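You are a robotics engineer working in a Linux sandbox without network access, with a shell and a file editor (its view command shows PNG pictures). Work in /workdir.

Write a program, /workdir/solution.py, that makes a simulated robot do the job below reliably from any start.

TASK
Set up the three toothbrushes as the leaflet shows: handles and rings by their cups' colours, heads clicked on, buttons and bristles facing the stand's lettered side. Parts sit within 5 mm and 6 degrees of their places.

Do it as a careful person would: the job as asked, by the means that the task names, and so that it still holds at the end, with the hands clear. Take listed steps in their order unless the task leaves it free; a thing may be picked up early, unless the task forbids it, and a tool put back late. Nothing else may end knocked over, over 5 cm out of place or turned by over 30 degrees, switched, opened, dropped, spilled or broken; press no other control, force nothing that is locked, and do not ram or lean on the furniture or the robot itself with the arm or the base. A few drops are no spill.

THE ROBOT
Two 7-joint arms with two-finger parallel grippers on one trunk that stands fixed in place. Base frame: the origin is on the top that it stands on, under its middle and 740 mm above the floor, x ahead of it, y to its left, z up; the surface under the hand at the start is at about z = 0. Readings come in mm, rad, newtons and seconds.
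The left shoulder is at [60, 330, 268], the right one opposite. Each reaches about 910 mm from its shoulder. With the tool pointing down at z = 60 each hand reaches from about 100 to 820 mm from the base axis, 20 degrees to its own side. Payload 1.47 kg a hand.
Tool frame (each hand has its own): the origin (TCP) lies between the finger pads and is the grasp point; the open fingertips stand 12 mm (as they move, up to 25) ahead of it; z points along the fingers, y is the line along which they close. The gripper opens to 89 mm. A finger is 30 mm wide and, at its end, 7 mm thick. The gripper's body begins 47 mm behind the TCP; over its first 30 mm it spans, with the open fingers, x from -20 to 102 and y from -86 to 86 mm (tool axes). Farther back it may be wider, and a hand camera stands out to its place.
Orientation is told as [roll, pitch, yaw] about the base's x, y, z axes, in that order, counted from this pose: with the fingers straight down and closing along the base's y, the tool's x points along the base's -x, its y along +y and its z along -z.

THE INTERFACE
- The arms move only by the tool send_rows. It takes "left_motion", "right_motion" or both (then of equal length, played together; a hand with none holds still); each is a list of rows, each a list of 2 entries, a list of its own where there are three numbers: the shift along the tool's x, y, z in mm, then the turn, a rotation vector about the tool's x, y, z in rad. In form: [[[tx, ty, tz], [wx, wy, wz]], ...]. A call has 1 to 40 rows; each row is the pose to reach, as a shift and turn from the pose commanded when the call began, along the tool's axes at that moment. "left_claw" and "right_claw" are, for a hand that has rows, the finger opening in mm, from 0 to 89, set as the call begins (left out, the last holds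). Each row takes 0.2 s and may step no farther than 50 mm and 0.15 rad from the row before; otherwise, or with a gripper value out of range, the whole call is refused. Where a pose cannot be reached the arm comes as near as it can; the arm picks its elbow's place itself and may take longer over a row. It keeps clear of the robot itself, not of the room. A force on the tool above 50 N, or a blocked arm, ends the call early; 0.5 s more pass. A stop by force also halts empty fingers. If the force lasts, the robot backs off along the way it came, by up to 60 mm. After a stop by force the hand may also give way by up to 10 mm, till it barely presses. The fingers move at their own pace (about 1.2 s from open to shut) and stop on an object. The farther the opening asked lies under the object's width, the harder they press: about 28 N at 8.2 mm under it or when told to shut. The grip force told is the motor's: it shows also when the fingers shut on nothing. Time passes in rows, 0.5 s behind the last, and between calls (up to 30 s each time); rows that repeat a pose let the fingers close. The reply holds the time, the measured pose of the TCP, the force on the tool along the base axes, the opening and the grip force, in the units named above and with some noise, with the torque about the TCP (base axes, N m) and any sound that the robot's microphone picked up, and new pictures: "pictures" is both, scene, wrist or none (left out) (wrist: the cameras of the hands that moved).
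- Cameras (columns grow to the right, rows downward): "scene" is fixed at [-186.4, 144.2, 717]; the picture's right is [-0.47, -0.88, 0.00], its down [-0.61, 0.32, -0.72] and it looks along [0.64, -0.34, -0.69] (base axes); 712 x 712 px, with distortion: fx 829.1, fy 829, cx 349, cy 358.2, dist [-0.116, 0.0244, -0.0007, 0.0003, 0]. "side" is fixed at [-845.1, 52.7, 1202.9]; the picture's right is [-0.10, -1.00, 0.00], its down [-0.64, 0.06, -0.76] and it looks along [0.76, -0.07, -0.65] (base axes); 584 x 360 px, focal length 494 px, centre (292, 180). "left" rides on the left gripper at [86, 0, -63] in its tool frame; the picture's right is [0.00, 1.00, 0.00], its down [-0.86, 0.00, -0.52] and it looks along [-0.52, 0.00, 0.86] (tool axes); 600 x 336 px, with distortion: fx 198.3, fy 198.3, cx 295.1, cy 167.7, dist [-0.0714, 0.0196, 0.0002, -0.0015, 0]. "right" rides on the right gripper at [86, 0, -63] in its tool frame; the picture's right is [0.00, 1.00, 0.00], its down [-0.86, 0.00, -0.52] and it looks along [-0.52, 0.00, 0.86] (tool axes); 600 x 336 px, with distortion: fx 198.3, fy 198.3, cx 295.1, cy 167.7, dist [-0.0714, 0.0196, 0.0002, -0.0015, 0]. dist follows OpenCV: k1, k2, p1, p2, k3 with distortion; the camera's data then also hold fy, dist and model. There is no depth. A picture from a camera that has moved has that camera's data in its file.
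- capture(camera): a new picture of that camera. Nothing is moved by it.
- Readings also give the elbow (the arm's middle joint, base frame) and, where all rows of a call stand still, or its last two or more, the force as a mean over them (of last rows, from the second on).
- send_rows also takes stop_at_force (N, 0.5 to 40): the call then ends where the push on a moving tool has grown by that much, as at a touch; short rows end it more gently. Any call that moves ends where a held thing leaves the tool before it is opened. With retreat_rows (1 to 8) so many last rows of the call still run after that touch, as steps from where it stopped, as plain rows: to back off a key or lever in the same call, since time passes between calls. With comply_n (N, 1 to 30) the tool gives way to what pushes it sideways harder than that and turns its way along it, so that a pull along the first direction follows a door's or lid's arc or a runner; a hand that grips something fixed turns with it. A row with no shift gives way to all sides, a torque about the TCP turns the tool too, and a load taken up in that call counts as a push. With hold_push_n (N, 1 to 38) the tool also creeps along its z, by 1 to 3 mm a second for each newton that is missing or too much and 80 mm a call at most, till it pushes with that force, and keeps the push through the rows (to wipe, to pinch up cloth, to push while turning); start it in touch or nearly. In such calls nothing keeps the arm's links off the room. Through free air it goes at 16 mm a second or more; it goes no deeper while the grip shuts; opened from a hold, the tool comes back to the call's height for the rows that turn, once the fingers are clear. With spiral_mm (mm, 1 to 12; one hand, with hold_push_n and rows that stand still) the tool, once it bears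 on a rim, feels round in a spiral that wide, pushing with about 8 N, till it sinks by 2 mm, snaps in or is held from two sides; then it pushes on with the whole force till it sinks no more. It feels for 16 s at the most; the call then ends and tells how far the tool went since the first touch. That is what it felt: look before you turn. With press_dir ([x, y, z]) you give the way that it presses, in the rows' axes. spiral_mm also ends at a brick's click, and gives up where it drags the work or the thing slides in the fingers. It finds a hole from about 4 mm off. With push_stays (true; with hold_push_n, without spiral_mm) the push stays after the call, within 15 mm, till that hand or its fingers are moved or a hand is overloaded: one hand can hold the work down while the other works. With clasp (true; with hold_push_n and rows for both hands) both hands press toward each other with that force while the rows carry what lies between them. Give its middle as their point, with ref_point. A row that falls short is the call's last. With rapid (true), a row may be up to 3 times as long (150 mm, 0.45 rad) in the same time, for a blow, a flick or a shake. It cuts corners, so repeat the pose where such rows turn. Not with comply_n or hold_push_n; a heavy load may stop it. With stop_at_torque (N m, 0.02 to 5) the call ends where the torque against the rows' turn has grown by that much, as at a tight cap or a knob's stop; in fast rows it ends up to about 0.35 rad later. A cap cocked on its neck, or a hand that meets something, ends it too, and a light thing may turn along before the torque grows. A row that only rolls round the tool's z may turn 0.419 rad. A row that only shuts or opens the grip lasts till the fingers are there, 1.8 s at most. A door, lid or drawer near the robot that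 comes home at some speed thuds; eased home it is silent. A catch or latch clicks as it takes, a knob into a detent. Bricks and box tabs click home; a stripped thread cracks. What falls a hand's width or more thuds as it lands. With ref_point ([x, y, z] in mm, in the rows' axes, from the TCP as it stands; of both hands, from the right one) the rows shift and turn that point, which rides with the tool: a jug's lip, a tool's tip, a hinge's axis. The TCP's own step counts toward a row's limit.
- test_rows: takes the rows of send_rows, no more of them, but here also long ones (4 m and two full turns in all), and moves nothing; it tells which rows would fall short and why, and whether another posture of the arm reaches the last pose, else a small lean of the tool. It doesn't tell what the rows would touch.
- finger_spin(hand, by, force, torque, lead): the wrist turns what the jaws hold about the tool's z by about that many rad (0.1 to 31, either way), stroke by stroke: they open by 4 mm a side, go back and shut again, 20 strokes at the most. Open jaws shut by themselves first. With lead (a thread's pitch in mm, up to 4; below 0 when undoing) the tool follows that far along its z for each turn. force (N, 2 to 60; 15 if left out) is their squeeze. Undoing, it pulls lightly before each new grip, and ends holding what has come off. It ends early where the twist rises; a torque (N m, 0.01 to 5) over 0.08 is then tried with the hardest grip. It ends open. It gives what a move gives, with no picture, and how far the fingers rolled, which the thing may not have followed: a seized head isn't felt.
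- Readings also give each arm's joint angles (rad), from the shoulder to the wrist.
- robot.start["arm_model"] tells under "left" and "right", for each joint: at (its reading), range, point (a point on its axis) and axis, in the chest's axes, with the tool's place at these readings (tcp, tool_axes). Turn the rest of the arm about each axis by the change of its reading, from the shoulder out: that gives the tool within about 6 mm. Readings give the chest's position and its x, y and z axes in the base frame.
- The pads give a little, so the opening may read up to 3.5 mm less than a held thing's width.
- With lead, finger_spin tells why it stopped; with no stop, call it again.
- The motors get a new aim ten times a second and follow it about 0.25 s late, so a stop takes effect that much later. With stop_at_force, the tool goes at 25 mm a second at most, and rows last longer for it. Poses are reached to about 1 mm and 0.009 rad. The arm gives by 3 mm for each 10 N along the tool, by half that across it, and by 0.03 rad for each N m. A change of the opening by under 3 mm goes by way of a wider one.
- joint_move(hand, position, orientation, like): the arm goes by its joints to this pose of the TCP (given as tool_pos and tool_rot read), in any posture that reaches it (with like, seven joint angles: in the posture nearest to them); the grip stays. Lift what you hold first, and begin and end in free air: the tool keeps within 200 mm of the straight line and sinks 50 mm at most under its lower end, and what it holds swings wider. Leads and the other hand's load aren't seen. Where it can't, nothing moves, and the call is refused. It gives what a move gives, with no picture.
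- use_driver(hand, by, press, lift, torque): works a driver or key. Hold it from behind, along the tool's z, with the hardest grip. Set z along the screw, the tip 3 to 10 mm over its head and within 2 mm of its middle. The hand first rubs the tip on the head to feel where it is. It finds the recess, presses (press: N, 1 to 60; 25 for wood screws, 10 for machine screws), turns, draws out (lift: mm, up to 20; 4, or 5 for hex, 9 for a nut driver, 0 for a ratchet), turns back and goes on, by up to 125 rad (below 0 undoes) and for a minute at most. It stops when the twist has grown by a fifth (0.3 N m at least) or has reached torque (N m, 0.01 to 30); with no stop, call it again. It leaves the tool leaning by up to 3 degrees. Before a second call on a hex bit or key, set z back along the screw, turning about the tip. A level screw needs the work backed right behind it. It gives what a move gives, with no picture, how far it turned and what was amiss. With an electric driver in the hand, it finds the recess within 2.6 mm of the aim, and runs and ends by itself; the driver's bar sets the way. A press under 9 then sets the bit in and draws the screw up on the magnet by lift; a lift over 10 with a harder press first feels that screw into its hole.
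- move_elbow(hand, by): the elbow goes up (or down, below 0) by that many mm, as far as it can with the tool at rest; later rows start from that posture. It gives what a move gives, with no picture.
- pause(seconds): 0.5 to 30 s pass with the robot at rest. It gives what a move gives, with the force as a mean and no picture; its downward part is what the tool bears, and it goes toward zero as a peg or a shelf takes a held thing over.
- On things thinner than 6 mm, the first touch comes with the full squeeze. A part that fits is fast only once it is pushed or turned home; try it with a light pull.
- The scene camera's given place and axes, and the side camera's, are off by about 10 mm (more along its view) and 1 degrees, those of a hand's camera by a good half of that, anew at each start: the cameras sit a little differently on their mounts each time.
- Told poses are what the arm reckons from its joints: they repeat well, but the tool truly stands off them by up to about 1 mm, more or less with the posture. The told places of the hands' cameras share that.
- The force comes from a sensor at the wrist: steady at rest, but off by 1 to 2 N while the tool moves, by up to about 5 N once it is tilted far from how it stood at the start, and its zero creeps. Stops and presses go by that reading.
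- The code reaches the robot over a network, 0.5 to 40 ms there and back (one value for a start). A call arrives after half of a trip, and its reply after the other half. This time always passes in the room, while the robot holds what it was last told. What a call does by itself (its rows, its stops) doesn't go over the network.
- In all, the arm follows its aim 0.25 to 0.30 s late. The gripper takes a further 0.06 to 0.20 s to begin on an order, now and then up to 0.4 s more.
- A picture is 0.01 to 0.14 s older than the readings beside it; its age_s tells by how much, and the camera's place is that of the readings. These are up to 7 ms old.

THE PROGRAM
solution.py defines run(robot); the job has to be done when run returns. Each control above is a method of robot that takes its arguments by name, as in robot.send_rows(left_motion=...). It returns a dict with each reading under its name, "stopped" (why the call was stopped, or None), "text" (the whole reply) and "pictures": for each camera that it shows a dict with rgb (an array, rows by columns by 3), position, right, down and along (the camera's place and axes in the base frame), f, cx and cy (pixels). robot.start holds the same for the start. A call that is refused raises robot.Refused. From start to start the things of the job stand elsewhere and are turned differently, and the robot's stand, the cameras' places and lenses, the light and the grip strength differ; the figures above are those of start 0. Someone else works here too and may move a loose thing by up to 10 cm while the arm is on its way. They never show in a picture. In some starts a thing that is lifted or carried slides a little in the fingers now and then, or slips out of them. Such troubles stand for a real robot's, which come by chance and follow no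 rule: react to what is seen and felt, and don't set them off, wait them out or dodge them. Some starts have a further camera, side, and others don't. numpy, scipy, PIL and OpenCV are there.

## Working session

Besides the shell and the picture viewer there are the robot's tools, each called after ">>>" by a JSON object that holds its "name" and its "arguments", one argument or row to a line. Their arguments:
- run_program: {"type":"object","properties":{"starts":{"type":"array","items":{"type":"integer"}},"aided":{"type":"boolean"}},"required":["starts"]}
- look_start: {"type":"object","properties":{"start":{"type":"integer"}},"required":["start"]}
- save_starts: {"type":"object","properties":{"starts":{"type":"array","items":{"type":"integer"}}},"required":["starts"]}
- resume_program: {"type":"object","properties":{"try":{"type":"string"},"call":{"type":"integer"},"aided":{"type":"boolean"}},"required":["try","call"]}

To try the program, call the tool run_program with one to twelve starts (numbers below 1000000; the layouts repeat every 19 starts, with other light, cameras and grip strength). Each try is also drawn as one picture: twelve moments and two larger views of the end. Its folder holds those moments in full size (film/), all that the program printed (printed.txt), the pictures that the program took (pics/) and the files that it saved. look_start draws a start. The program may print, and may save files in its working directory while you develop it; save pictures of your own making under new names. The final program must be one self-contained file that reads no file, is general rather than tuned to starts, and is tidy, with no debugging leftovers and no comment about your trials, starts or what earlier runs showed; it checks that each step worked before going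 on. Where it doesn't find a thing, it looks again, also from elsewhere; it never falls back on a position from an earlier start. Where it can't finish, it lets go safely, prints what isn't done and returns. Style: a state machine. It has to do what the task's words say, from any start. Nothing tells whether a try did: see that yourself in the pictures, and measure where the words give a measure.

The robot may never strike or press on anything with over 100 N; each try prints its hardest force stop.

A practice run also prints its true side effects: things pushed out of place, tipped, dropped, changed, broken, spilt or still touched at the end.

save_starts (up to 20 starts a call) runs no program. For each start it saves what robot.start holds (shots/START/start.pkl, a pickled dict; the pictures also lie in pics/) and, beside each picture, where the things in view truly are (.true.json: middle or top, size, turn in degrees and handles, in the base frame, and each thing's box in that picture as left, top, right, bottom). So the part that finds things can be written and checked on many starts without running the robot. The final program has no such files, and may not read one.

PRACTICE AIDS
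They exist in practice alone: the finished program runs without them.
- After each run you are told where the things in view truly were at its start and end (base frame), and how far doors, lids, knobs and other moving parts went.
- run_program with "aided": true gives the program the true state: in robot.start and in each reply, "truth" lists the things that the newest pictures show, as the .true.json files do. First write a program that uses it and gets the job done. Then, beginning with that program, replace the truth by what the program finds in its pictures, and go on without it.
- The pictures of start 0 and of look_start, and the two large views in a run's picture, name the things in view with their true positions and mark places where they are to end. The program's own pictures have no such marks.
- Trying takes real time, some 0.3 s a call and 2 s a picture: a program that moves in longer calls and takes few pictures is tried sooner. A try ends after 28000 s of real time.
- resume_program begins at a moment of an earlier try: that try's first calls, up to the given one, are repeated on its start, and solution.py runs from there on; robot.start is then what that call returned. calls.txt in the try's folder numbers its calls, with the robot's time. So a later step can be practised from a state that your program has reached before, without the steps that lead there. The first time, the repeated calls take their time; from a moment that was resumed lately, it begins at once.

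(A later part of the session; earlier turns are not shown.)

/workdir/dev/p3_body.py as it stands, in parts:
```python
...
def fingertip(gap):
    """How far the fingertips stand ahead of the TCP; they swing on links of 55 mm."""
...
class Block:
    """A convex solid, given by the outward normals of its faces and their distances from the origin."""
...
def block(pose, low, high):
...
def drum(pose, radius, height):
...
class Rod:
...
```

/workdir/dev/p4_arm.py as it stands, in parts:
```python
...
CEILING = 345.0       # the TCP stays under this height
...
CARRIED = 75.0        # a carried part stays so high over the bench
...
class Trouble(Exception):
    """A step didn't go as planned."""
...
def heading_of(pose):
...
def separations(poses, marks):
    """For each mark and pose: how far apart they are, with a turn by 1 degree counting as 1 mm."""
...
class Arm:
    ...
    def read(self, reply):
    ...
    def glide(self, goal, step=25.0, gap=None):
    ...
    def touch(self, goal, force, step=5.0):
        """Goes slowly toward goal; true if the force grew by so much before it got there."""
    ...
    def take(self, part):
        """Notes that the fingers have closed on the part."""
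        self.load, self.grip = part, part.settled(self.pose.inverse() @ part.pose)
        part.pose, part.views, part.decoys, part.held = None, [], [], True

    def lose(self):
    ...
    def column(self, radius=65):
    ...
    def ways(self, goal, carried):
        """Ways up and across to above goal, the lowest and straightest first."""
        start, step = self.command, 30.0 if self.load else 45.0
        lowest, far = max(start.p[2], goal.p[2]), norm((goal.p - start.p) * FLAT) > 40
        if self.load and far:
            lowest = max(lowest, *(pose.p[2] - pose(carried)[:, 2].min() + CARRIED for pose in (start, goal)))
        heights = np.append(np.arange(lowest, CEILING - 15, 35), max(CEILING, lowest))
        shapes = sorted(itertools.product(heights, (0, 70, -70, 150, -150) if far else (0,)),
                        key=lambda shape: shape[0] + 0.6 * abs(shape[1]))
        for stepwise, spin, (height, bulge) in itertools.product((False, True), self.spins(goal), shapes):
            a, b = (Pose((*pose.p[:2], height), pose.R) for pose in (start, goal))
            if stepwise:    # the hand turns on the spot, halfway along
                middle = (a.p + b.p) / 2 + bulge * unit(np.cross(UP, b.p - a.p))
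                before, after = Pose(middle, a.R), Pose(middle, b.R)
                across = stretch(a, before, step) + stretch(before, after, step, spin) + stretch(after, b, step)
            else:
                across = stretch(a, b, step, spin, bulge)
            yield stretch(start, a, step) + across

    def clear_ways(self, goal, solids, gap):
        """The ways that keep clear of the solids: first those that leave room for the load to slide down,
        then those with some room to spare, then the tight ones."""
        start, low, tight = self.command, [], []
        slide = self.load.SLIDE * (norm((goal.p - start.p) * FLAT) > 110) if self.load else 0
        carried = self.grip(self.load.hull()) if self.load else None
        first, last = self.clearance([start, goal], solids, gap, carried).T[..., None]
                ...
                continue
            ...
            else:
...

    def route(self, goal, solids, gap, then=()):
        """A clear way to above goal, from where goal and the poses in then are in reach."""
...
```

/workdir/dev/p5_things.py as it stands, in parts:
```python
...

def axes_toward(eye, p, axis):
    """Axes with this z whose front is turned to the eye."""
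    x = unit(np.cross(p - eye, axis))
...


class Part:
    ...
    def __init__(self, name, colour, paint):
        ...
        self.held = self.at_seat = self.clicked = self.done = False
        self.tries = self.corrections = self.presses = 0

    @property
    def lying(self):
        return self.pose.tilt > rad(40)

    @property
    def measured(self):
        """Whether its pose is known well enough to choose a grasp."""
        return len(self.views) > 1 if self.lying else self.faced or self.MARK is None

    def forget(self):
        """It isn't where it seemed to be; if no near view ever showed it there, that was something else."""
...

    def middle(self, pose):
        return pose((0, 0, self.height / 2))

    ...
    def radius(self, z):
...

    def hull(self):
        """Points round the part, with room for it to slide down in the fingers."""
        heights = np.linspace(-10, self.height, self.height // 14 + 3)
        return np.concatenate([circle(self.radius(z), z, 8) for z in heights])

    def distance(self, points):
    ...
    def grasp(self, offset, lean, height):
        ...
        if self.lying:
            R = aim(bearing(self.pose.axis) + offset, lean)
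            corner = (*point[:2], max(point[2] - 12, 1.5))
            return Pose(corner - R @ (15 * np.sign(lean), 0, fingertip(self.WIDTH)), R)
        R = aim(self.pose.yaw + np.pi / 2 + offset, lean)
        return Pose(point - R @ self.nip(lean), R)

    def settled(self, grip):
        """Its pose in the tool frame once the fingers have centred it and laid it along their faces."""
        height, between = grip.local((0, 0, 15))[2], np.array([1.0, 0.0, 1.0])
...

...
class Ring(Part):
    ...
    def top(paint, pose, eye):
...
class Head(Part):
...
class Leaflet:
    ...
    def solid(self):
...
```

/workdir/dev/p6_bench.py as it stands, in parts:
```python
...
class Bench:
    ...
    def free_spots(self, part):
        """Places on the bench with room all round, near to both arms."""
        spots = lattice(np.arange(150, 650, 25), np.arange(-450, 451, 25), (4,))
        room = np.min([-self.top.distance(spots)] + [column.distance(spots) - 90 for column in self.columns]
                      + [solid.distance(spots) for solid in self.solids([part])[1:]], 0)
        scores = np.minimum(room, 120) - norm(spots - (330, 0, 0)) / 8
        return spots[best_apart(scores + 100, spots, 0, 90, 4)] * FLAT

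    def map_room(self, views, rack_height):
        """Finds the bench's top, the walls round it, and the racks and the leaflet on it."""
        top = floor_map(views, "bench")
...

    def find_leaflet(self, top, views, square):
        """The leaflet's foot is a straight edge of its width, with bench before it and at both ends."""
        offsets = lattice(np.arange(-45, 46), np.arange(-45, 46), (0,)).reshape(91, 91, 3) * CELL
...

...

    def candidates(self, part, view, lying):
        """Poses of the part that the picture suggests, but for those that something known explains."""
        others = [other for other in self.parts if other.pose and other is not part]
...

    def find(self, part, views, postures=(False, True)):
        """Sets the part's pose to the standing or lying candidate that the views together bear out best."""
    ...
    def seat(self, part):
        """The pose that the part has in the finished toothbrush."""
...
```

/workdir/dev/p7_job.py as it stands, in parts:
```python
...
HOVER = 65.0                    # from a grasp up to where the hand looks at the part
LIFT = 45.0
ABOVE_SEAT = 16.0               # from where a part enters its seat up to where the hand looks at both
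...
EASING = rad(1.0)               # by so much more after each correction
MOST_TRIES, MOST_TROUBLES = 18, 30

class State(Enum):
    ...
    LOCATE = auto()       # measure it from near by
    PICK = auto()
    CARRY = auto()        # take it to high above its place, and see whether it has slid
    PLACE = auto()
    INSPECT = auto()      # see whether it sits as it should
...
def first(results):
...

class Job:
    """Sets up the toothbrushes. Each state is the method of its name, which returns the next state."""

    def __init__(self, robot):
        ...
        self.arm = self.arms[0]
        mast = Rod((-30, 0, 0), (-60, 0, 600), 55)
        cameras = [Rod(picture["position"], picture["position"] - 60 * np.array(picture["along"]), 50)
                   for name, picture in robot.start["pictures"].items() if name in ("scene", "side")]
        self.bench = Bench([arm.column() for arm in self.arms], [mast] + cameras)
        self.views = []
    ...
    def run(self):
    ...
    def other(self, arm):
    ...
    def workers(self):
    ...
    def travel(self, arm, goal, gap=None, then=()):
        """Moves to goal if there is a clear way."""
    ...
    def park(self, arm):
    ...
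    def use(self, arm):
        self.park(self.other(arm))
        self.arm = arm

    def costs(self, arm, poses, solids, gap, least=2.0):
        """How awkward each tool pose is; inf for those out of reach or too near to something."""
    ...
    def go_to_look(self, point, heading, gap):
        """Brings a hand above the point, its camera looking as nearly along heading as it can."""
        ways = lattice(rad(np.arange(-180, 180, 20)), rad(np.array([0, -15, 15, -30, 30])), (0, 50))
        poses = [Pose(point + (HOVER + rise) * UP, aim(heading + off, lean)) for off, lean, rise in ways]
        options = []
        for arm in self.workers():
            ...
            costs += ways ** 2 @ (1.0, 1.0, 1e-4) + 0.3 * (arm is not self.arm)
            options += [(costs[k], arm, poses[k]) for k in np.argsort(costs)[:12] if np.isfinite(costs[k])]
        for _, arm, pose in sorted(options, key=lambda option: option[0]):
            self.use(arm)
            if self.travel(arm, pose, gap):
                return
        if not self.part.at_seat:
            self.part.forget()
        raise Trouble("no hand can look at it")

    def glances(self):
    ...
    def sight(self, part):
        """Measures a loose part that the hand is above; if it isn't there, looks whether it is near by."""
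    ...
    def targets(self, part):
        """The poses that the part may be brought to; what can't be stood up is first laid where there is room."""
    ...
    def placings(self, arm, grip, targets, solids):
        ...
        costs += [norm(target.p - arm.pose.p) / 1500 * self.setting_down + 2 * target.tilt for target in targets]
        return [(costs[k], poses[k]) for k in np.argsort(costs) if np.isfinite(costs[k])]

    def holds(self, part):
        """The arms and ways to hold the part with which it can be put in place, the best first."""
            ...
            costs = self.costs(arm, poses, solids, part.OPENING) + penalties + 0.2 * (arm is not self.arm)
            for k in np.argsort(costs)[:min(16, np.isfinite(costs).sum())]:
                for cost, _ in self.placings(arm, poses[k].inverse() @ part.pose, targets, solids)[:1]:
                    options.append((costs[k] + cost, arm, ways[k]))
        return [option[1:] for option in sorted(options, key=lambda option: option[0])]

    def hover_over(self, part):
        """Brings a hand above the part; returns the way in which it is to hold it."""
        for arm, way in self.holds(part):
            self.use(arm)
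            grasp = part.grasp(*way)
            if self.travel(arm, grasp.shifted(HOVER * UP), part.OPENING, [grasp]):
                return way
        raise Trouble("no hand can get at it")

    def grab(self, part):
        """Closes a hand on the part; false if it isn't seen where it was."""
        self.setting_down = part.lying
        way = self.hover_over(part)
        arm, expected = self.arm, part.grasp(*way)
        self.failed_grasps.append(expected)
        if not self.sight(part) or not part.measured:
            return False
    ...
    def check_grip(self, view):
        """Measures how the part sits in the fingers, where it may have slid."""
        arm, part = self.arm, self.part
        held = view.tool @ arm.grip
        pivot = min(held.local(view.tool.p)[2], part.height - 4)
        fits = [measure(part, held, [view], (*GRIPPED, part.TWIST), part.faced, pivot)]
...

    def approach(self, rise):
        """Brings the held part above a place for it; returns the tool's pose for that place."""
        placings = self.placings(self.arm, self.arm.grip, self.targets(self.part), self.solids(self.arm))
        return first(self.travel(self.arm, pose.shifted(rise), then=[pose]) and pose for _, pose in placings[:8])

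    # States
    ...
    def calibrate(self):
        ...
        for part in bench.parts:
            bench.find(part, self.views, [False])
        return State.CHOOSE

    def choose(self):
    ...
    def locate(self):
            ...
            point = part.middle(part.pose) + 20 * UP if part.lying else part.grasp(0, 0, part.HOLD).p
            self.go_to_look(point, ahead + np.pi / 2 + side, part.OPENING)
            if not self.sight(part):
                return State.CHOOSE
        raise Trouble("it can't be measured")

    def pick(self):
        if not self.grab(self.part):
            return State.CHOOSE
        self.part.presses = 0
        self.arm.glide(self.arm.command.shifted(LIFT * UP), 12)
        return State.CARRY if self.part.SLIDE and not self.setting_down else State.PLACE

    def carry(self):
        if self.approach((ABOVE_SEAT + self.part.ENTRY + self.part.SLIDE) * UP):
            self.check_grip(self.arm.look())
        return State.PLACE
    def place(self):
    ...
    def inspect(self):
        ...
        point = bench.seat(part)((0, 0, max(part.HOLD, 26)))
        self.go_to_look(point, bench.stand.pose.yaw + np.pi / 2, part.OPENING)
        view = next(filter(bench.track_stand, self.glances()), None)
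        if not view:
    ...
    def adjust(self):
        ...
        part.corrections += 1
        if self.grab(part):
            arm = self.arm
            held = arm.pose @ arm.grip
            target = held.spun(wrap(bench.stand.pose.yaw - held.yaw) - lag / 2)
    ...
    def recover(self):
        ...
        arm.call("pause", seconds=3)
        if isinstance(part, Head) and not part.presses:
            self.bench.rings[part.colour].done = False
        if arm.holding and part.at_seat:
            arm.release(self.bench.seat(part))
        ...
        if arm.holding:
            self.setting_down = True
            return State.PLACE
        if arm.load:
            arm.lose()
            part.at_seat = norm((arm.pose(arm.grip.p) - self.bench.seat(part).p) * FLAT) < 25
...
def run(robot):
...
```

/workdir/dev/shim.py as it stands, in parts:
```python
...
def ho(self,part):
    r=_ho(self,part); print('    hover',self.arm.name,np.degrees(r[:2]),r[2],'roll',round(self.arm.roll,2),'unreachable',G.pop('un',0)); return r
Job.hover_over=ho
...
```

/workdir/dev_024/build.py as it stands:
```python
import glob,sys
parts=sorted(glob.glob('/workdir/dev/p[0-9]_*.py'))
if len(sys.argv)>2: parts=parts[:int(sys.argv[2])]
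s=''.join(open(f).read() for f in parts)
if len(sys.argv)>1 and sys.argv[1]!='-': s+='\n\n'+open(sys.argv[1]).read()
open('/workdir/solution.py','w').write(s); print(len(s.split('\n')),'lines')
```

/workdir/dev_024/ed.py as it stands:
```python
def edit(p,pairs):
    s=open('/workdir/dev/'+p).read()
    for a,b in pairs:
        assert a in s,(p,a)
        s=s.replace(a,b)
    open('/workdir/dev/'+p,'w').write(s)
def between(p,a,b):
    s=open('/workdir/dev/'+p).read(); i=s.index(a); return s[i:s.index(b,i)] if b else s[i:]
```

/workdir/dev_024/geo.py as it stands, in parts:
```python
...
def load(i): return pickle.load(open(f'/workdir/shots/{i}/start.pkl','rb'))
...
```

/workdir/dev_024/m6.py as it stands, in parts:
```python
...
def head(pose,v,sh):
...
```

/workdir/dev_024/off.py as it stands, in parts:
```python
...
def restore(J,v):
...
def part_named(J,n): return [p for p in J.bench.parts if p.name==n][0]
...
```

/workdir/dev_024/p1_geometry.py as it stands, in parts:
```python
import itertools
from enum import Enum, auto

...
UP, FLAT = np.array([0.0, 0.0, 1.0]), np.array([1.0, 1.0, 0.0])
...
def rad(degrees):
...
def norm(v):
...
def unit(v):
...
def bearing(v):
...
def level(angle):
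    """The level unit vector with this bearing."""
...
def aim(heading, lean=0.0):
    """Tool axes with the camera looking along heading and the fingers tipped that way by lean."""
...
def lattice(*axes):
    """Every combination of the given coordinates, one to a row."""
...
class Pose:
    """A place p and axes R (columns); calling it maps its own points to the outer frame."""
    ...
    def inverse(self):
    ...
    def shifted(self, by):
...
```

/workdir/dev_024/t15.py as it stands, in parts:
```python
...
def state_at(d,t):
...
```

```bash
cd /workdir && rm -rf dev_025 && cp -r dev dev_025 && cat > /tmp/e1.py <<'EOF'
exec(open('/workdir/dev/ed.py').read())
edit('p1_geometry.py',[("import itertools\n","import copy\nimport itertools\n")])
edit('p4_arm.py',[
("""        lowest, far = max(start.p[2], goal.p[2]), norm((goal.p - start.p) * FLAT) > 40
        if self.load and far:
            lowest = max(lowest, *(pose.p[2] - pose(carried)[:, 2].min() + CARRIED for pose in (start, goal)))
        heights = np.append(np.arange(lowest, CEILING - 15, 35), max(CEILING, lowest))
        shapes = sorted(itertools.product(heights, (0, 70, -70, 150, -150) if far else (0,)),
                        key=lambda shape: shape[0] + 0.6 * abs(shape[1]))
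""","""        lowest = ends = max(start.p[2], goal.p[2])
        far = norm((goal.p - start.p) * FLAT) > 40
        if self.load and far:
            lowest = max(lowest, *(pose.p[2] - pose(carried)[:, 2].min() + CARRIED for pose in (start, goal)))
        heights = {*np.arange(lowest, CEILING - 15, 35), max(CEILING, lowest), ends}
        shapes = sorted(itertools.product(heights, (0, 70, -70, 150, -150) if far else (0,)),
                        key=lambda shape: shape[0] + 0.6 * abs(shape[1]) + 2 * CEILING * (shape[0] < lowest))
"""),
("""\"\"\"Ways up and across to above goal, the lowest and straightest first.\"\"\"""",
 """\"\"\"Ways up and across to above goal, the lowest and straightest first, but last those that carry low.\"\"\""""),
("""        part.pose, part.views, part.decoys, part.held = None, [], [], True
""","""        part.lose_sight()
        part.held = True
"""),
])
edit('p5_things.py',[
("""        self.tries = self.corrections = self.presses = 0
""","""        self.tries = self.misses = self.corrections = self.presses = 0
"""),
("""    def middle(self, pose):
""","""    def lose_sight(self):
        \"\"\"A hand is about to move it.\"\"\"
        self.pose, self.views, self.decoys, self.misses = None, [], [], 0

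    def middle(self, pose):
"""),
("""            R = aim(bearing(self.pose.axis) + offset, lean)
            corner = (*point[:2], max(point[2] - 12, 1.5))
            return Pose(corner - R @ (15 * np.sign(lean), 0, fingertip(self.WIDTH)), R)
""","""            return tips_at(point - 12 * UP, bearing(self.pose.axis) + offset, lean, self.WIDTH)
"""),
("""def axes_toward(eye, p, axis):
""","""def tips_at(point, heading, lean, gap):
    \"\"\"The tool's pose with the fingertips' lowest edge at the point, or just above the bench there.\"\"\"
    R = aim(heading, lean)
    return Pose((*point[:2], max(point[2], 1.5)) - R @ (15 * np.sign(lean), 0, fingertip(gap)), R)


def axes_toward(eye, p, axis):
"""),
("""    def settled(self, grip):
        \"\"\"Its pose in the tool frame""","""    def contacts(self, direction):
        \"\"\"The places on top of it and behind it where shut fingertips can begin to move it this way.\"\"\"
        heights = self.LYING_HOLDS if self.lying else (4,)
        tops = [self.pose((0, 0, z)) + self.radius(z) * UP for z in heights if self.lying and self.radius(z) > 7]
        tops += [self.pose((0, 0, self.height))] * (self.height < self.girth and not self.lying)
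        runs = [self.pose((0, 0, z)) - 5 * UP - np.arange(0, 200, 4)[:, None] * direction for z in heights]
        return tops, [run[np.argmax(self.distance(run) > 20)] for run in runs]

    def settled(self, grip):
        \"\"\"Its pose in the tool frame"""),
])
edit('p6_bench.py',[
("""        room = np.min([-self.top.distance(spots)] + [column.distance(spots) - 90 for column in self.columns]
                      + [solid.distance(spots) for solid in self.solids([part])[1:]], 0)
""","""        tall = [solid.distance(spots) - 90 for solid in self.columns + self.fixtures]
        walls = [wall.distance(spots) - 180 for wall in self.walls[:3]]
        rest = [solid.distance(spots) for solid in self.solids([part])[1:]]
        room = np.min([-self.top.distance(spots), *tall, *walls, *rest], 0)
"""),
("""    def map_room(self, views, rack_height):
""","""    def ways_out(self, part):
        \"\"\"Shifts that bring a part into the open without driving it against anything, the best first.\"\"\"
        shifts = np.concatenate([length * level(rad(np.arange(0, 360, 22.5))) for length in (40, 80)])
        swept = part.pose(part.hull(0)) + np.linspace(0, 1, 9)[:, None, None, None] * shifts[:, None]
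        room = np.min([solid.distance(swept).min(-1) for solid in self.solids([part])[1:] + self.columns], 0)
        to_go = np.min([norm(part.pose.p + shifts - spot) for spot in self.free_spots(part)], 0)
        gains = np.minimum(room[-1], 30) - 5 * np.maximum(min(room[0, 0], 0) - room.min(0), 0) - to_go / 4
        best = np.argsort(-gains)[:8]
        return zip(shifts[best], (gains.max() - gains[best]) / 20)

    def map_room(self, views, rack_height):
"""),
("""    def find_leaflet(self, top, views, square):
""","""    def lower_head_rack(self):
        for k, rack in enumerate(self.racks):
            if any(head.pose and rack.distance(head.pose.p) < 0 for head in self.heads.values()):
                self.racks[k] = Block([*rack.normals, UP], [*rack.offsets, Head.RACKED + 1])

    def find_leaflet(self, top, views, square):
"""),
])
edit('p5_things.py',[
("""    def hull(self):
        \"\"\"Points round the part, with room for it to slide down in the fingers.\"\"\"
        heights = np.linspace(-10, self.height, self.height // 14 + 3)
""","""    def hull(self, below):
        \"\"\"Points round the part, and on to so far below its foot.\"\"\"
        heights = np.linspace(-below, self.height, self.height // 14 + 3)
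""")])
edit('p4_arm.py',[("carried = self.grip(self.load.hull()) if self.load else None","carried = self.grip(self.load.hull(10)) if self.load else None")])
edit('p7_job.py',[
("MOST_TRIES, MOST_TROUBLES = 18, 30","MOST_MISSES, MOST_TRIES, MOST_TROUBLES = 3, 24, 40"),
("""    PICK = auto()
""","""    PICK = auto()
    NUDGE = auto()        # move a fallen part that can't be got hold of out into the open
"""),
("""        mast = Rod((-30, 0, 0), (-60, 0, 600), 55)
""","""        mast = [Rod((-30, 0, 0), (-60, 0, 600), 55), drum(Pose(), 48, 80), block(Pose(), (-135, -38, 78), (66, 38, 104))]
"""),
("[mast] + cameras)","mast + cameras)"),
("""        \"\"\"Brings a hand above the point, its camera looking as nearly along heading as it can.\"\"\"
""","""        \"\"\"Brings a hand above the point, its camera looking as nearly along heading as it can; false if none can.\"\"\"
"""),
("""            options += [(costs[k], arm, poses[k]) for k in np.argsort(costs)[:12] if np.isfinite(costs[k])]
        for _, arm, pose in sorted(options, key=lambda option: option[0]):
            self.use(arm)
            if self.travel(arm, pose, gap):
                return
        if not self.part.at_seat:
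            self.part.forget()
        raise Trouble("no hand can look at it")
""","""            best = [*np.argsort(costs)[:8], *np.argmin(costs.reshape(-1, 10), 1) + np.arange(0, len(costs), 10)]
            options += [(costs[k], arm, poses[k]) for k in set(best) if np.isfinite(costs[k])]
        return any(self.use(arm) and self.travel(arm, pose, gap)
                   for _, arm, pose in sorted(options, key=lambda option: option[0]))
"""),
("""        self.park(self.other(arm))
        self.arm = arm
""","""        self.park(self.other(arm))
        self.arm = arm
        return arm
"""),
("""    def hover_over(self, part):
        \"\"\"Brings a hand above the part; returns the way in which it is to hold it.\"\"\"
        for arm, way in self.holds(part):
            self.use(arm)
            grasp = part.grasp(*way)
            if self.travel(arm, grasp.shifted(HOVER * UP), part.OPENING, [grasp]):
                return way
        raise Trouble("no hand can get at it")

    def grab(self, part):
        \"\"\"Closes a hand on the part; false if it isn't seen where it was.\"\"\"
        self.setting_down = part.lying
        way = self.hover_over(part)
        arm, expected = self.arm, part.grasp(*way)
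        self.failed_grasps.append(expected)
""","""    def can_carry(self, part, grasp):
        \"\"\"Whether the hand, which is above the part, would have a way on from there with it.\"\"\"
        laden, solids = copy.copy(self.arm), self.solids(self.arm, [part])
        laden.load, laden.grip = part, grasp.inverse() @ part.pose
        return any(laden.route(pose.shifted(self.rise()), solids, part.OPENING, [pose])
                   for _, pose in self.placings(laden, laden.grip, self.targets(part), solids)[:4])

    def hover_over(self, part):
        \"\"\"Brings a hand above the part; returns the way in which it is to hold it, if there is one.
        What lies, or can't be taken straight to its place, is to be set down on the way.\"\"\"
        for self.setting_down in (False, True)[part.lying:]:
            for arm, way in self.holds(part):
                grasp = part.grasp(*way)
                if self.travel(self.use(arm), grasp.shifted(HOVER * UP), part.OPENING, [grasp]):
                    if part.at_seat or self.can_carry(part, grasp):
                        return way
        return None

    def strokes(self, part):
        \"\"\"The arms, first poses and shifts of strokes that move the part into the open, the best first.\"\"\"
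        turns = lattice(rad(np.arange(0, 360, 30)), rad(np.array([0, -25, 25, -45, 45])))
        options = []
        for (shift, loss), arm in itertools.product(self.bench.ways_out(part), self.workers()):
            solids = self.solids(arm, [part], parked=True)
            for points, spared in zip(part.contacts(unit(shift)), ([], [part])):
                for point in points:
                    starts = [tips_at(point, heading, lean, 0) for heading, lean in turns]
                    costs = self.costs(arm, starts, solids + spared, 0, 0.5) + np.abs(turns[:, 1])
                    costs += np.sum(separations(starts, self.failed_grasps) < 27, 0)
                    for k in np.argsort(costs)[:min(3, np.isfinite(costs).sum())]:
                        along = [starts[k].shifted(share * shift) for share in (0.25, 0.5, 0.75, 1)]
                        options.append((loss + costs[k] + self.costs(arm, along, solids, 0, 0.5).max(), arm, starts[k], shift))
        return [option[1:] for option in sorted(options, key=lambda option: option[0]) if np.isfinite(option[0])]

    def grab(self, part, way):
        \"\"\"Closes the hand, which is above the part, on it; false if it isn't seen where it was.\"\"\"
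        arm, expected = self.arm, part.grasp(*way)
        self.failed_grasps.append(expected)
        part.misses += 1
"""),
("""    def approach(self, rise):
        \"\"\"Brings the held part above a place for it; returns the tool's pose for that place.\"\"\"
        placings = self.placings(self.arm, self.arm.grip, self.targets(self.part), self.solids(self.arm))
        return first(self.travel(self.arm, pose.shifted(rise), then=[pose]) and pose for _, pose in placings[:8])
""","""    def rise(self):
        \"\"\"From the part's place up to where the hand looks at both.\"\"\"
        return (ABOVE_SEAT + (0 if self.setting_down else self.part.ENTRY)) * UP

    def approach(self, rise):
        \"\"\"Brings the held part above a place for it; returns the tool's pose for that place.\"\"\"
        placings = self.placings(self.arm, self.arm.grip, self.targets(self.part), self.solids(self.arm))
        return first(self.travel(self.arm, pose.shifted(rise), then=[pose]) and pose for _, pose in placings[:8])
"""),
("""            bench.find(part, self.views, [False])
""","""            bench.find(part, self.views, [False])
        bench.lower_head_rack()
"""),
("""            self.go_to_look(point, ahead + np.pi / 2 + side, part.OPENING)
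            if not self.sight(part):
                return State.CHOOSE
        raise Trouble("it can't be measured")

    def pick(self):
        if not self.grab(self.part):
            return State.CHOOSE
        self.part.presses = 0
        self.arm.glide(self.arm.command.shifted(LIFT * UP), 12)
        return State.CARRY if self.part.SLIDE and not self.setting_down else State.PLACE

    def carry(self):
        if self.approach((ABOVE_SEAT + self.part.ENTRY + self.part.SLIDE) * UP):
""","""            if not self.go_to_look(point, ahead + np.pi / 2 + side, part.OPENING):
                break
            if not self.sight(part):
                return State.CHOOSE
        if part.views or part.set_down:
            return State.NUDGE
        part.forget()
        raise Trouble("no hand can look at it")

    def pick(self):
        part = self.part
        way = (part.misses < MOST_MISSES or self.bench.racked(part)) and self.hover_over(part)
        if not way:
            return State.NUDGE
        if not self.grab(part, way):
            return State.CHOOSE
        part.presses = 0
        self.arm.glide(self.arm.command.shifted(LIFT * UP), 12)
        return State.CARRY if part.SLIDE and not self.setting_down else State.PLACE

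    def nudge(self):
        part = self.part
        part.misses = 0
        for arm, start, shift in [] if self.bench.racked(part) else self.strokes(part)[:20]:
            if self.travel(self.use(arm), start.shifted(HOVER * UP), 0, [start, start.shifted(shift)]):
                self.failed_grasps.append(start)
                on_top = part.distance(start((0, 0, fingertip(0)))) < 12
                part.lose_sight()
                if arm.touch(start.shifted(-8 * on_top * UP), 3, 2.5):
                    arm.glide(arm.command.shifted(-1.5 * UP))
                arm.touch(arm.command.shifted(shift), 15)
                arm.glide(arm.command.shifted(HOVER * UP), 15)
                return State.CHOOSE
        part.views = []
        raise Trouble("no hand can get at it")

    def carry(self):
        if self.approach(self.rise() + self.part.SLIDE * UP):
"""),
("""        arm, part = self.arm, self.part
        rise = (ABOVE_SEAT + (0 if self.setting_down else part.ENTRY)) * UP
""","""        arm, part, rise = self.arm, self.part, self.rise()
"""),
("""        self.go_to_look(point, bench.stand.pose.yaw + np.pi / 2, part.OPENING)
        view =""","""        if not self.go_to_look(point, bench.stand.pose.yaw + np.pi / 2, part.OPENING):
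            raise Trouble("no hand can look at it")
        view ="""),
("""        if self.grab(part):
            arm = self.arm
""","""        way = self.hover_over(part)
        if way and self.grab(part, way):
            arm = self.arm
"""),
("""        if isinstance(part, Head) and not part.presses:
            self.bench.rings[part.colour].done = False
""","""        if isinstance(arm.load, Head) and not part.presses and not self.setting_down:
            self.bench.rings[part.colour].done = False
"""),
("""            self.setting_down = True
            return State.PLACE
""","""            self.setting_down = True
            self.park(self.other(arm))
            return State.PLACE
"""),
])
edit('p7_job.py',[("        if part.views or part.set_down:\n","        if part.views or part.measured:\n")])
edit('p6_bench.py',[("""    def candidates(self, part, view, lying):
""","""    def racked(self, part):
        \"\"\"Whether it stands in a rack or in the stand.\"\"\"
        return not isinstance(part, Ring) and part.pose.tilt < rad(8) and part.pose.p[2] > 2.5

    def candidates(self, part, view, lying):
""")])
EOF
python3 /tmp/e1.py && sed -n '/def locate/,/def pick/p' dev/p7_job.py
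```

```text
    def locate(self):
        part = self.part
        for side in rad(np.array([0, 120, 240, 60, 180])):
            if part.measured:
                return State.PICK
            ahead = bearing(part.pose.axis) if part.lying else part.pose.yaw
            point = part.middle(part.pose) + 20 * UP if part.lying else part.grasp(0, 0, part.HOLD).p
            if not self.go_to_look(point, ahead + np.pi / 2 + side, part.OPENING):
                break
            if not self.sight(part):
                return State.CHOOSE
        if part.views or part.measured:
            return State.NUDGE
        part.forget()
        raise Trouble("no hand can look at it")

    def pick(self):
```

```bash
cd /workdir && cat > /tmp/e2.py <<'EOF'
exec(open('/workdir/dev/ed.py').read())
edit('p5_things.py',[
("""        return len(self.views) > 1 if self.lying else self.faced or self.MARK is None
""","""        return len(self.views) > self.lying and (self.lying or self.faced or self.MARK is None)
"""),
("""        \"\"\"The places on top of it and behind it where shut fingertips can begin to move it this way.\"\"\"
        heights = self.LYING_HOLDS if self.lying else (4,)
        tops = [self.pose((0, 0, z)) + self.radius(z) * UP for z in heights if self.lying and self.radius(z) > 7]
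        tops += [self.pose((0, 0, self.height))] * (self.height < self.girth and not self.lying)
        runs = [self.pose((0, 0, z)) - 5 * UP - np.arange(0, 200, 4)[:, None] * direction for z in heights]
        return tops, [run[np.argmax(self.distance(run) > 20)] for run in runs]
""","""        \"\"\"Where shut fingertips can begin to move it this way, and whether that is on top of it or behind it.\"\"\"
        for z in self.LYING_HOLDS if self.lying else (4,):
            point = self.pose((0, 0, z))
            behind = point - 5 * UP - np.arange(0, 200, 4)[:, None] * direction
            yield behind[np.argmax(self.distance(behind) > 20)], False
            if self.radius(z) > 7 if self.lying else self.height < self.girth:
                yield point + min(self.radius(z), self.height / 2) * UP, True
"""),
])
edit('p7_job.py',[
("""        ways = lattice(rad(np.arange(-180, 180, 20)), rad(np.array([0, -15, 15, -30, 30])), (0, 50))
        poses = [Pose(point + (HOVER + rise) * UP, aim(heading + off, lean)) for off, lean, rise in ways]
""","""        ways = lattice(rad(np.arange(-180, 180, 20)), rad(np.array([0, -15, 15, -30, 30])), (0, 50, 90))
        poses = [Pose(point + (HOVER + min(away, 50)) * UP - 2 * max(away - 50, 0) * level(heading + off),
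                      aim(heading + off, lean)) for off, lean, away in ways]
"""),
("np.argmin(costs.reshape(-1, 10), 1) + np.arange(0, len(costs), 10)]","np.argmin(costs.reshape(-1, 15), 1) + np.arange(0, len(costs), 15)]"),
("""        \"\"\"The arms, first poses and shifts of strokes that move the part into the open, the best first.\"\"\"
        turns = lattice(rad(np.arange(0, 360, 30)), rad(np.array([0, -25, 25, -45, 45])))
        options = []
        for (shift, loss), arm in itertools.product(self.bench.ways_out(part), self.workers()):
            solids = self.solids(arm, [part], parked=True)
            for points, spared in zip(part.contacts(unit(shift)), ([], [part])):
                for point in points:
                    starts = [tips_at(point, heading, lean, 0) for heading, lean in turns]
                    costs = self.costs(arm, starts, solids + spared, 0, 0.5) + np.abs(turns[:, 1])
                    costs += np.sum(separations(starts, self.failed_grasps) < 27, 0)
                    for k in np.argsort(costs)[:min(3, np.isfinite(costs).sum())]:
                        along = [starts[k].shifted(share * shift) for share in (0.25, 0.5, 0.75, 1)]
                        options.append((loss + costs[k] + self.costs(arm, along, solids, 0, 0.5).max(), arm, starts[k], shift))
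        return [option[1:] for option in sorted(options, key=lambda option: option[0]) if np.isfinite(option[0])]
""","""        \"\"\"The strokes of shut fingertips that move the part into the open, the best first."""+'''\"\"\"'''+"""
        turns = lattice(rad(np.arange(0, 360, 30)), rad(np.array([0, -25, 25, -45, 45])))
        ways_out, options = self.bench.ways_out(part), []
        for arm in self.workers():
            solids = self.solids(arm, [part], parked=True)
            for shift, loss in ways_out:
                for point, on_top in part.contacts(unit(shift)):
                    starts = [tips_at(point, heading, lean, 0) for heading, lean in turns]
                    costs = self.costs(arm, starts, solids + [part] * (not on_top), 0, 0.5) + np.abs(turns[:, 1])
                    costs += loss + 0.4 * on_top + np.sum(separations(starts, self.failed_grasps) < 27, 0)
                    for k in cheapest(costs, 3):
                        on = [starts[k].shifted(share * shift) for share in (0.25, 0.5, 0.75, 1)]
                        cost = costs[k] + self.costs(arm, on, solids, 0, 0.5).max()
                        options.append((cost, arm, starts[k], shift, on_top))
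        return ranked(options)
"""),
("""        return any(self.use(arm) and self.travel(arm, pose, gap)
                   for _, arm, pose in sorted(options, key=lambda option: option[0]))
""","""        return any(self.travel(self.use(arm), pose, gap) for arm, pose in ranked(options))
"""),
("""            best = [*np.argsort(costs)[:8], *np.argmin(""","""            best = [*cheapest(costs, 8), *np.argmin("""),
("for k in set(best) if np.isfinite(costs[k])]","for k in set(best)]"),
("""            for k in np.argsort(costs)[:min(16, np.isfinite(costs).sum())]:
""","""            for k in cheapest(costs, 16):
"""),
("""        return [option[1:] for option in sorted(options, key=lambda option: option[0])]
""","""        return ranked(options)
"""),
("""        return [(costs[k], poses[k]) for k in np.argsort(costs) if np.isfinite(costs[k])]
""","""        return [(costs[k], poses[k]) for k in cheapest(costs, 8)]
"""),
("for _, pose in placings[:8])","for _, pose in placings)"),
("""class Job:
""","""def cheapest(costs, count):
    return [k for k in np.argsort(costs)[:count] if np.isfinite(costs[k])]


def ranked(options):
    \"\"\"The options without the cost that each begins with, the cheapest first.\"\"\"
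    return [options[k][1:] for k in cheapest([option[0] for option in options], None)]


class Job:
"""),
("""            if part.measured:
                return State.PICK
            ahead =""","""            ahead ="""),
("""            if not self.go_to_look(point, ahead + np.pi / 2 + side, part.OPENING):
                break
            if not self.sight(part):
                return State.CHOOSE
        if part.views or part.measured:
            return State.NUDGE
""","""            if part.measured or not self.go_to_look(point, ahead + np.pi / 2 + side, part.OPENING):
                break
            if not self.sight(part):
                return State.CHOOSE
        if part.views:
            return State.PICK if part.measured else State.NUDGE
"""),
("""        for arm, start, shift in [] if self.bench.racked(part) else self.strokes(part)[:20]:
""","""        for arm, start, shift, on_top in [] if self.bench.racked(part) else self.strokes(part)[:30]:
"""),
("""                on_top = part.distance(start((0, 0, fingertip(0)))) < 12
""",""),
])
edit('p6_bench.py',[("        return zip(shifts[best], (gains.max() - gains[best]) / 20)","        return [(shifts[k], (gains.max() - gains[k]) / 20) for k in best]"),
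("\"\"\"Shifts that bring a part into the open without driving it against anything, the best first.\"\"\"","\"\"\"Shifts that bring a part into the open without driving it against anything, each with its cost.\"\"\"")])
EOF
python3 /tmp/e2.py && cat > /tmp/c.py <<'EOF'
exec(open('/workdir/dev/t15.py').read())
import time
def prep(d,t,name=None):
    J,V,last=state_at(d,t)
    for a in J.arms: a.walls=J.bench.walls[:3]
    keep={p:p.pose for p in J.bench.parts}
    restore(J,[v for v in V if v.log['state']=='locate'][0]); J.bench.lower_head_rack()
    for p in keep: p.pose=keep[p]
    if name: J.part=part_named(J,name)
    return J,V
if __name__=='__main__':
  for d,t,n in (('runs/025_start31',760,'head for the teal handle'),('runs/025_start24',348,'pink handle')):
    J,V=prep(d,t,n); p=J.part; J.setting_down=True
    print(p.middle(p.pose),p.pose.axis,'free',J.bench.free_spots(p).tolist())
    t0=time.time(); H=J.holds(p); print('holds',[(a.name,np.degrees(w[:2]).round(),w[2]) for a,w in H[:4]],time.time()-t0)
    print([(s.round().tolist(),round(l,2)) for s,l in J.bench.ways_out(p)])
    t0=time.time(); S=J.strokes(p); print(len(S),time.time()-t0)
    for a,s,sh,top in S[:8]: print(a.name,s((0,0,fingertip(0))),np.degrees(heading_of(s)).round(),np.degrees(np.pi-s.tilt).round(),sh,top,bool(a.route(s.shifted(HOVER*UP),J.solids(a,parked=True),0)))
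EOF
python3 /tmp/c.py
```

```text
[ 570.14 -361.81    8.04] [-0.84  0.54 -0.03] free [[300.0, -225.0, 0.0], [350.0, -375.0, 0.0], [250.0, -150.0, 0.0], [500.0, -450.0, 0.0]]
holds [('right', array([0., 0.]), 66.0), ('right', array([ 0., 15.]), 50.0), ('right', array([ 0., 15.]), 66.0), ('right', array([-20., -15.]), 50.0)] 0.86065673828125
[([-74.0, -31.0, 0.0], np.float64(0.0)), ([-57.0, -57.0, 0.0], np.float64(0.01)), ([-31.0, -74.0, 0.0], np.float64(0.32)), ([-37.0, -15.0, 0.0], np.float64(0.46)), ([-28.0, -28.0, 0.0], np.float64(0.47)), ([-15.0, -37.0, 0.0], np.float64(0.57)), ([-0.0, -80.0, 0.0], np.float64(0.71)), ([-0.0, -40.0, 0.0], np.float64(0.74))]
54 2.604995012283325
right [ 547.78 -347.6    18.86] -240.0 0.0 [-73.91 -30.61   0.  ] True True
right [ 547.78 -347.6    18.86] -240.0 0.0 [-56.57 -56.57   0.  ] True True
right [ 547.78 -347.6    18.86] -210.0 0.0 [-56.57 -56.57   0.  ] True True
right [ 547.78 -347.6    18.86] 90.0 0.0 [-73.91 -30.61   0.  ] True True
right [ 547.78 -347.6    18.86] 90.0 0.0 [-56.57 -56.57   0.  ] True True
right [ 547.78 -347.6    18.86] -210.0 0.0 [-30.61 -73.91   0.  ] True True
right [ 547.78 -347.6    18.86] -240.0 0.0 [-30.61 -73.91   0.  ] True True
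right [ 547.78 -347.6    18.86] -210.0 0.0 [-73.91 -30.61   0.  ] True True
[60.32 60.28 54.96] [-0.48 -0.72  0.51] free [[350.0, -300.0, 0.0], [400.0, -375.0, 0.0], [325.0, -425.0, 0.0], [475.0, -425.0, 0.0]]
holds [('left', array([0., 0.]), 62.0), ('right', array([160., -15.]), 35.0), ('left', array([200.,   0.]), 62.0), ('left', array([-20.,   0.]), 62.0)] 0.5201435089111328
[([57.0, -57.0, 0.0], np.float64(0.0)), ([31.0, -74.0, 0.0], np.float64(0.37)), ([-0.0, -80.0, 0.0], np.float64(0.62)), ([74.0, -31.0, 0.0], np.float64(1.13)), ([37.0, -15.0, 0.0], np.float64(1.39)), ([80.0, 0.0, 0.0], np.float64(1.45)), ([15.0, -37.0, 0.0], np.float64(1.46)), ([28.0, -28.0, 0.0], np.float64(1.47))]
163 4.782128095626831
right [ 82.49 118.09  39.12] -30.0 25.0 [ 56.57 -56.57   0.  ] True False
right [69.67 94.77 50.74] -180.0 25.0 [ 56.57 -56.57   0.  ] True False
right [ 82.49 118.09  39.12] -210.0 25.0 [ 56.57 -56.57   0.  ] True False
right [69.67 94.77 50.74] 0.0 25.0 [ 56.57 -56.57   0.  ] True False
left [ 82.49 118.09  39.12] -210.0 25.0 [ 56.57 -56.57   0.  ] True True
right [ 80.67 111.29  39.12] -180.0 25.0 [ 56.57 -56.57   0.  ] True False
right [ 44.22 120.22  32.04] -180.0 25.0 [ 56.57 -56.57   0.  ] False False
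right [ 44.22 120.22  32.04] 0.0 25.0 [ 56.57 -56.57   0.  ] False False
```

```bash
cd /workdir && cat >> dev/shim.py <<'EOF'
# ---- resuming from a saved state ----
class _U(pickle.Unpickler):
    def find_class(s,m,n): return globals()[n] if n in globals() and not m.startswith('numpy') and n[0].isupper() and n!='Rotation' else super().find_class(m,n)
def plain(o):
    if isinstance(o,(Pose,Block,Rod,Part,Stand,Leaflet,Bench)):
        k=id(o)
        if k not in plain.seen:
            plain.seen[k]=d={'__c':type(o).__name__}; d.update({a:([] if a=='views' else plain(b)) for a,b in vars(o).items()})
        return plain.seen[k]
    if isinstance(o,(list,tuple)): return type(o)(plain(x) for x in o)
    if isinstance(o,dict): return {a:plain(b) for a,b in o.items()}
    return o
def unplain(o,seen):
    if isinstance(o,dict) and '__c' in o:
        if id(o) not in seen:
            c=globals()[o['__c']]; x=seen[id(o)]=c.__new__(c)
            if issubclass(c,Part): x.__init__(o['colour'])
            vars(x).update({a:unplain(b,seen) for a,b in o.items() if a!='__c'})
        return seen[id(o)]
    if isinstance(o,(list,tuple)): return type(o)(unplain(x,seen) for x in o)
    if isinstance(o,dict): return {a:unplain(b,seen) for a,b in o.items()}
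    return o
def snapshot(J):
    plain.seen={}
    return plain(dict(bench=J.bench,part=J.part,arm=J.arm.name,unreviewed=J.unreviewed,arms=[dict(mount=a.mount,calibrated=a.calibrated,balance=a.balance,walls=a.walls,load=a.load,grip=a.grip) for a in J.arms]))
SNAPS=[]
_choose=Job.choose
def choose(self):
    SNAPS.append((G['sim'],snapshot(self))); return _choose(self)
Job.choose=choose
RESUME=None
_run=run
def run(robot):
    if RESUME:
        path,t,layout=RESUME
        S=unplain([s for s in pickle.load(open(path,'rb')) if s[0]<=t][-1][1],{})
        old=pickle.load(open(f'/workdir/shots/{layout}/start.pkl','rb'))
        robot.start={**old,**{k:v for k,v in robot.start.items() if k!='pictures'}}
        def survey(self):
            fx=self.bench.fixtures; self.bench=S['bench']; self.bench.fixtures=fx; self.part=S['part']; self.unreviewed=S['unreviewed']
            for a,d in zip(self.arms,S['arms']):
                vars(a).update(d)
                if a.name==S['arm']: self.arm=a
            return State.CHOOSE
        Job.survey=survey
    try: _run(robot)
    finally: pickle.dump(SNAPS,open('snaps.pkl','wb'))
_st=Job.strokes
def st(self,part):
    r=_st(self,part); print('    strokes',len(r),[(a.name,sh.round().tolist(),top) for a,s,sh,top in r[:1]]); return r
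Job.strokes=st
_cc=Job.can_carry
def cc(self,part,grasp):
    r=_cc(self,part,grasp)
    if not r: print('    cannot carry',self.arm.name)
    return r
Job.can_carry=cc
EOF
sed -i "s/r=_ho(self,part); print('    hover',self.arm.name,np.degrees(r\[:2\]),r\[2\],/r=_ho(self,part); print('    hover',self.arm.name,r and (np.degrees(r[:2]).round().tolist(),r[2]),'down' if self.setting_down else '',/" dev/shim.py
cat > /tmp/mks.py <<'EOF'
exec(open('/tmp/c.py').read().replace("__name__=='__main__'","False"))
src=open('/workdir/dev/shim.py').read(); exec(src[src.index('def plain'):src.index('SNAPS=[]')])
for d,t,n in (('runs/025_start31',760,'head for the teal handle'),('runs/025_start24',348,'pink handle')):
    J,V=prep(d,t,n); b=J.bench
    for p in b.parts:
        if p.pose and norm(p.pose.p-b.seat(p).p)<6:
            p.done=p.at_seat=p.faced=True; p.clicked=isinstance(p,Head); p.presses=1
            if isinstance(p,Ring): b.handles[p.colour].ringed=True
    print([(p.name,p.done) for p in b.parts])
    pickle.dump([(0,snapshot(J))],open(d+'/snaps.pkl','wb'))
EOF
python3 /tmp/mks.py; grep -n -E ' (735|348|347|346)\.' runs/025_start31/calls.txt runs/025_start24/calls.txt | cut -c1-150; cat dev/mk.sh dev/sum.sh
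```

```text
[('yellow handle', True), ('pink handle', True), ('teal handle', True), ('yellow ring', True), ('pink ring', True), ('teal ring', True), ('head for the yellow handle', True), ('head for the pink handle', True), ('head for the teal handle', False)]
[('yellow handle', True), ('pink handle', False), ('teal handle', False), ('yellow ring', False), ('pink ring', False), ('teal ring', False), ('head for the yellow handle', False), ('head for the pink handle', False), ('head for the teal handle', False)]
runs/025_start31/calls.txt:282:282 347.6 s send_rows
runs/025_start31/calls.txt:539:539 735.0 s send_rows
runs/025_start24/calls.txt:258:258 346.4 s send_rows
runs/025_start24/calls.txt:259:259 347.8 s send_rows
runs/025_start24/calls.txt:260:260 348.5 s send_rows
#!/bin/bash
# build with shim and extra python lines
cd /workdir; python3 dev/build.py dev/shim.py; for l in "$@"; do echo "$l" >> solution.py; done; python3 -m py_compile solution.py
#!/bin/bash
# troubles, grasps and low agreements of runs
for d in "$@"; do echo "== $d"; grep -v '^\.\.\.\.' $d/printed.txt | grep -E '^[a-z]+( \(.*\))?:|^Not done|^The three|^pictures|a=0\.[0-5]|push False|mount|! .*(stopped|reach|thud)|Error|Traceback' | cut -c1-170 | uniq; done
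```

```bash
cd /workdir && bash dev/mk.sh "RESUME=('/workdir/runs/025_start24/snaps.pkl',0,5)"
```

```text
2070 lines
```

>>> {"name": "resume_program", "arguments": {
  "try": "025_start24",
  "call": 260,
  "aided": true
}}

```text
start 24: the program ran to its end; ended at 451 s after 75 calls; force stops 0; side effects: none; picture: runs/026_start24/film.png
truly, at the start (base frame, mm): charging stand middle [286.0, -102.0, 17.0], turned 17.0 degrees; pink toothbrush handle middle [127.0, 148.0, 88.0], turned -15.0 degrees; pink ring middle [206.0, -258.0, 4.0], turned -79.0 degrees; yellow toothbrush handle middle [177.0, 99.0, 88.0], turned -70.0 degrees; yellow ring middle [213.0, 35.0, 4.0], turned -40.0 degrees; teal toothbrush handle middle [78.0, 198.0, 88.0], turned -35.0 degrees; teal ring middle [130.0, -168.0, 4.0], turned 131.0 degrees; brush head middle [451.0, -177.0, 52.0], turned -65.0 degrees; brush head middle [494.0, -221.0, 52.0], turned -30.0 degrees; brush head middle [537.0, -263.0, 52.0], turned -10.0 degrees; leaflet middle [522.0, 35.0, 133.0], turned -38.0 degrees
truly, at the end (base frame, mm): charging stand middle [286.0, -102.0, 17.0], turned 17.0 degrees; pink toothbrush handle middle [82.0, 44.0, 12.0], turned -14.0 degrees; pink ring middle [206.0, -258.0, 4.0], turned -79.0 degrees; yellow toothbrush handle middle [285.0, -96.0, 91.0], turned 16.0 degrees; yellow ring middle [213.0, 35.0, 4.0], turned -40.0 degrees; teal toothbrush handle middle [78.0, 198.0, 88.0], turned -35.0 degrees; teal ring middle [130.0, -168.0, 4.0], turned 131.0 degrees; brush head middle [451.0, -177.0, 52.0], turned -65.0 degrees; brush head middle [494.0, -221.0, 52.0], turned -30.0 degrees; brush head middle [537.0, -263.0, 52.0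], turned -10.0 degrees; leaflet middle [522.0, 35.0, 133.0], turned -38.0 degrees
.............................................................................................................................................................................................................................................................................................................................................................................................................................................................................................................................................................................................................................................................................................................................................................................................................................................................................................................................................................................................................................................................................................................................................................................................................................................................................................................................................................................................................................................................................................................................................................................................................................................................................................................................................................................................................................................................................................................................................................................................................................................................................................................................................................................................................................................................................................................................................................................................................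..........................................................................................................................
pictures 2 troubles 12 done 1 drops 0 tests 14 0 6 real 502
```

```bash
cd /workdir && grep -v '^\.\.\.\.' runs/026_start24/printed.txt | cut -c1-170 | head -40
```

```text
[0s/389] locate pink handle
    #0 pink handle LYING x1 a=0.85 at [80.6 82.2 50.1] err [17.6 21.2 -3.9] yaw 157.1 tilt 111.6/59
    #1 pink handle LYING x2 a=0.94 at [63.2 61.4 57.6] err [-0.8  0.4  4.6] yaw -19.5 tilt 57.5/59
[373s/427] pick pink handle
Traceback (most recent call last):
  File "solution.py", line 1950, in g
    try: r=f(self)
           ~^^^^^^
  File "solution.py", line 1763, in pick
    way = (part.misses < MOST_MISSES or self.bench.racked(part)) and self.hover_over(part)
                                                                     ~~~~~~~~~~~~~~~^^^^^^
  File "solution.py", line 1964, in ho
    r=_ho(self,part); print('    hover',self.arm.name,r and (np.degrees(r[:2]).round().tolist(),r[2]),'down' if self.setting_down else '','roll',round(self.arm.roll,2),'u
  File "solution.py", line 1577, in hover_over
    for self.setting_down in (False, True)[part.lying:]:
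                             ~~~~~~~~~~~~~^^^^^^^^^^^^^
TypeError: slice indices must be integers or None or have an __index__ method

pick (pink handle): slice indices must be integers or None or have an __index__ method
[373s/427] recover pink handle
[379s/435] locate pink handle
[379s/435] pick pink handle
Traceback (most recent call last):
  File "solution.py", line 1950, in g
    try: r=f(self)
           ~^^^^^^
  File "solution.py", line 1763, in pick
    way = (part.misses < MOST_MISSES or self.bench.racked(part)) and self.hover_over(part)
                                                                     ~~~~~~~~~~~~~~~^^^^^^
  File "solution.py", line 1964, in ho
    r=_ho(self,part); print('    hover',self.arm.name,r and (np.degrees(r[:2]).round().tolist(),r[2]),'down' if self.setting_down else '','roll',round(self.arm.roll,2),'u
  File "solution.py", line 1577, in hover_over
    for self.setting_down in (False, True)[part.lying:]:
                             ~~~~~~~~~~~~~^^^^^^^^^^^^^
TypeError: slice indices must be integers or None or have an __index__ method

pick (pink handle): slice indices must be integers or None or have an __index__ method
[379s/435] recover pink handle
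[385s/440] locate pink handle
[385s/440] pick pink handle
```

```bash
cd /workdir && cat > /tmp/e3.py <<'EOF'
exec(open('/workdir/dev/ed.py').read())
edit('p7_job.py',[("for self.setting_down in (False, True)[part.lying:]:","for self.setting_down in (True,) if part.lying else (False, True):")])
edit('p5_things.py',[("        return self.pose.tilt > rad(40)\n","        return bool(self.pose.tilt > rad(40))\n")])
EOF
python3 /tmp/e3.py; cat >> dev/shim.py <<'EOF'
UNTIL=None
_choose2=Job.choose
def choose2(self):
    if UNTIL and [p for p in self.bench.parts if p.name==UNTIL][0].done: return State.FINISH
    return _choose2(self)
Job.choose=choose2
EOF
bash dev/mk.sh "RESUME=('/workdir/runs/025_start24/snaps.pkl',0,5)" "UNTIL='teal handle'" "MOST_MISSES=3"
```

```text
2076 lines
```

>>> {"name": "resume_program", "arguments": {
  "try": "025_start24",
  "call": 260,
  "aided": true
}}

```text
start 24: the program ran to its end; ended at 657 s after 147 calls; force stops 0; side effects: none; picture: runs/027_start24/film.png
truly, at the start (base frame, mm): charging stand middle [286.0, -102.0, 17.0], turned 17.0 degrees; pink toothbrush handle middle [127.0, 148.0, 88.0], turned -15.0 degrees; pink ring middle [206.0, -258.0, 4.0], turned -79.0 degrees; yellow toothbrush handle middle [177.0, 99.0, 88.0], turned -70.0 degrees; yellow ring middle [213.0, 35.0, 4.0], turned -40.0 degrees; teal toothbrush handle middle [78.0, 198.0, 88.0], turned -35.0 degrees; teal ring middle [130.0, -168.0, 4.0], turned 131.0 degrees; brush head middle [451.0, -177.0, 52.0], turned -65.0 degrees; brush head middle [494.0, -221.0, 52.0], turned -30.0 degrees; brush head middle [537.0, -263.0, 52.0], turned -10.0 degrees; leaflet middle [522.0, 35.0, 133.0], turned -38.0 degrees
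truly, at the end (base frame, mm): charging stand middle [286.0, -102.0, 17.0], turned 17.0 degrees; pink toothbrush handle middle [72.0, 49.0, 23.0], turned -39.0 degrees; pink ring middle [206.0, -258.0, 4.0], turned -79.0 degrees; yellow toothbrush handle middle [285.0, -96.0, 91.0], turned 16.0 degrees; yellow ring middle [213.0, 35.0, 4.0], turned -40.0 degrees; teal toothbrush handle middle [78.0, 198.0, 88.0], turned -35.0 degrees; teal ring middle [130.0, -168.0, 4.0], turned 131.0 degrees; brush head middle [451.0, -177.0, 52.0], turned -65.0 degrees; brush head middle [494.0, -221.0, 52.0], turned -30.0 degrees; brush head middle [537.0, -263.0, 52.0], turned -10.0 degrees; leaflet middle [522.0, 35.0, 133.0], turned -38.0 degrees
................................................................................................................................................................................................................................................................................................................................................................................................................................................................................................................................................................................................................................................................................................................................................................................................................................................................................................................................................................................................................................................................................................................................................................................................................................................................................................................................................................................................................................................................................................................................................................................................................................................................................................................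.....................................................................................................................................................................................................................................................................................................................................................................................................................................................................................................................................................................................................................................................................................................................................................................................................................
pictures 10 troubles 12 done 1 drops 0 tests 28 0 22 real 501
```

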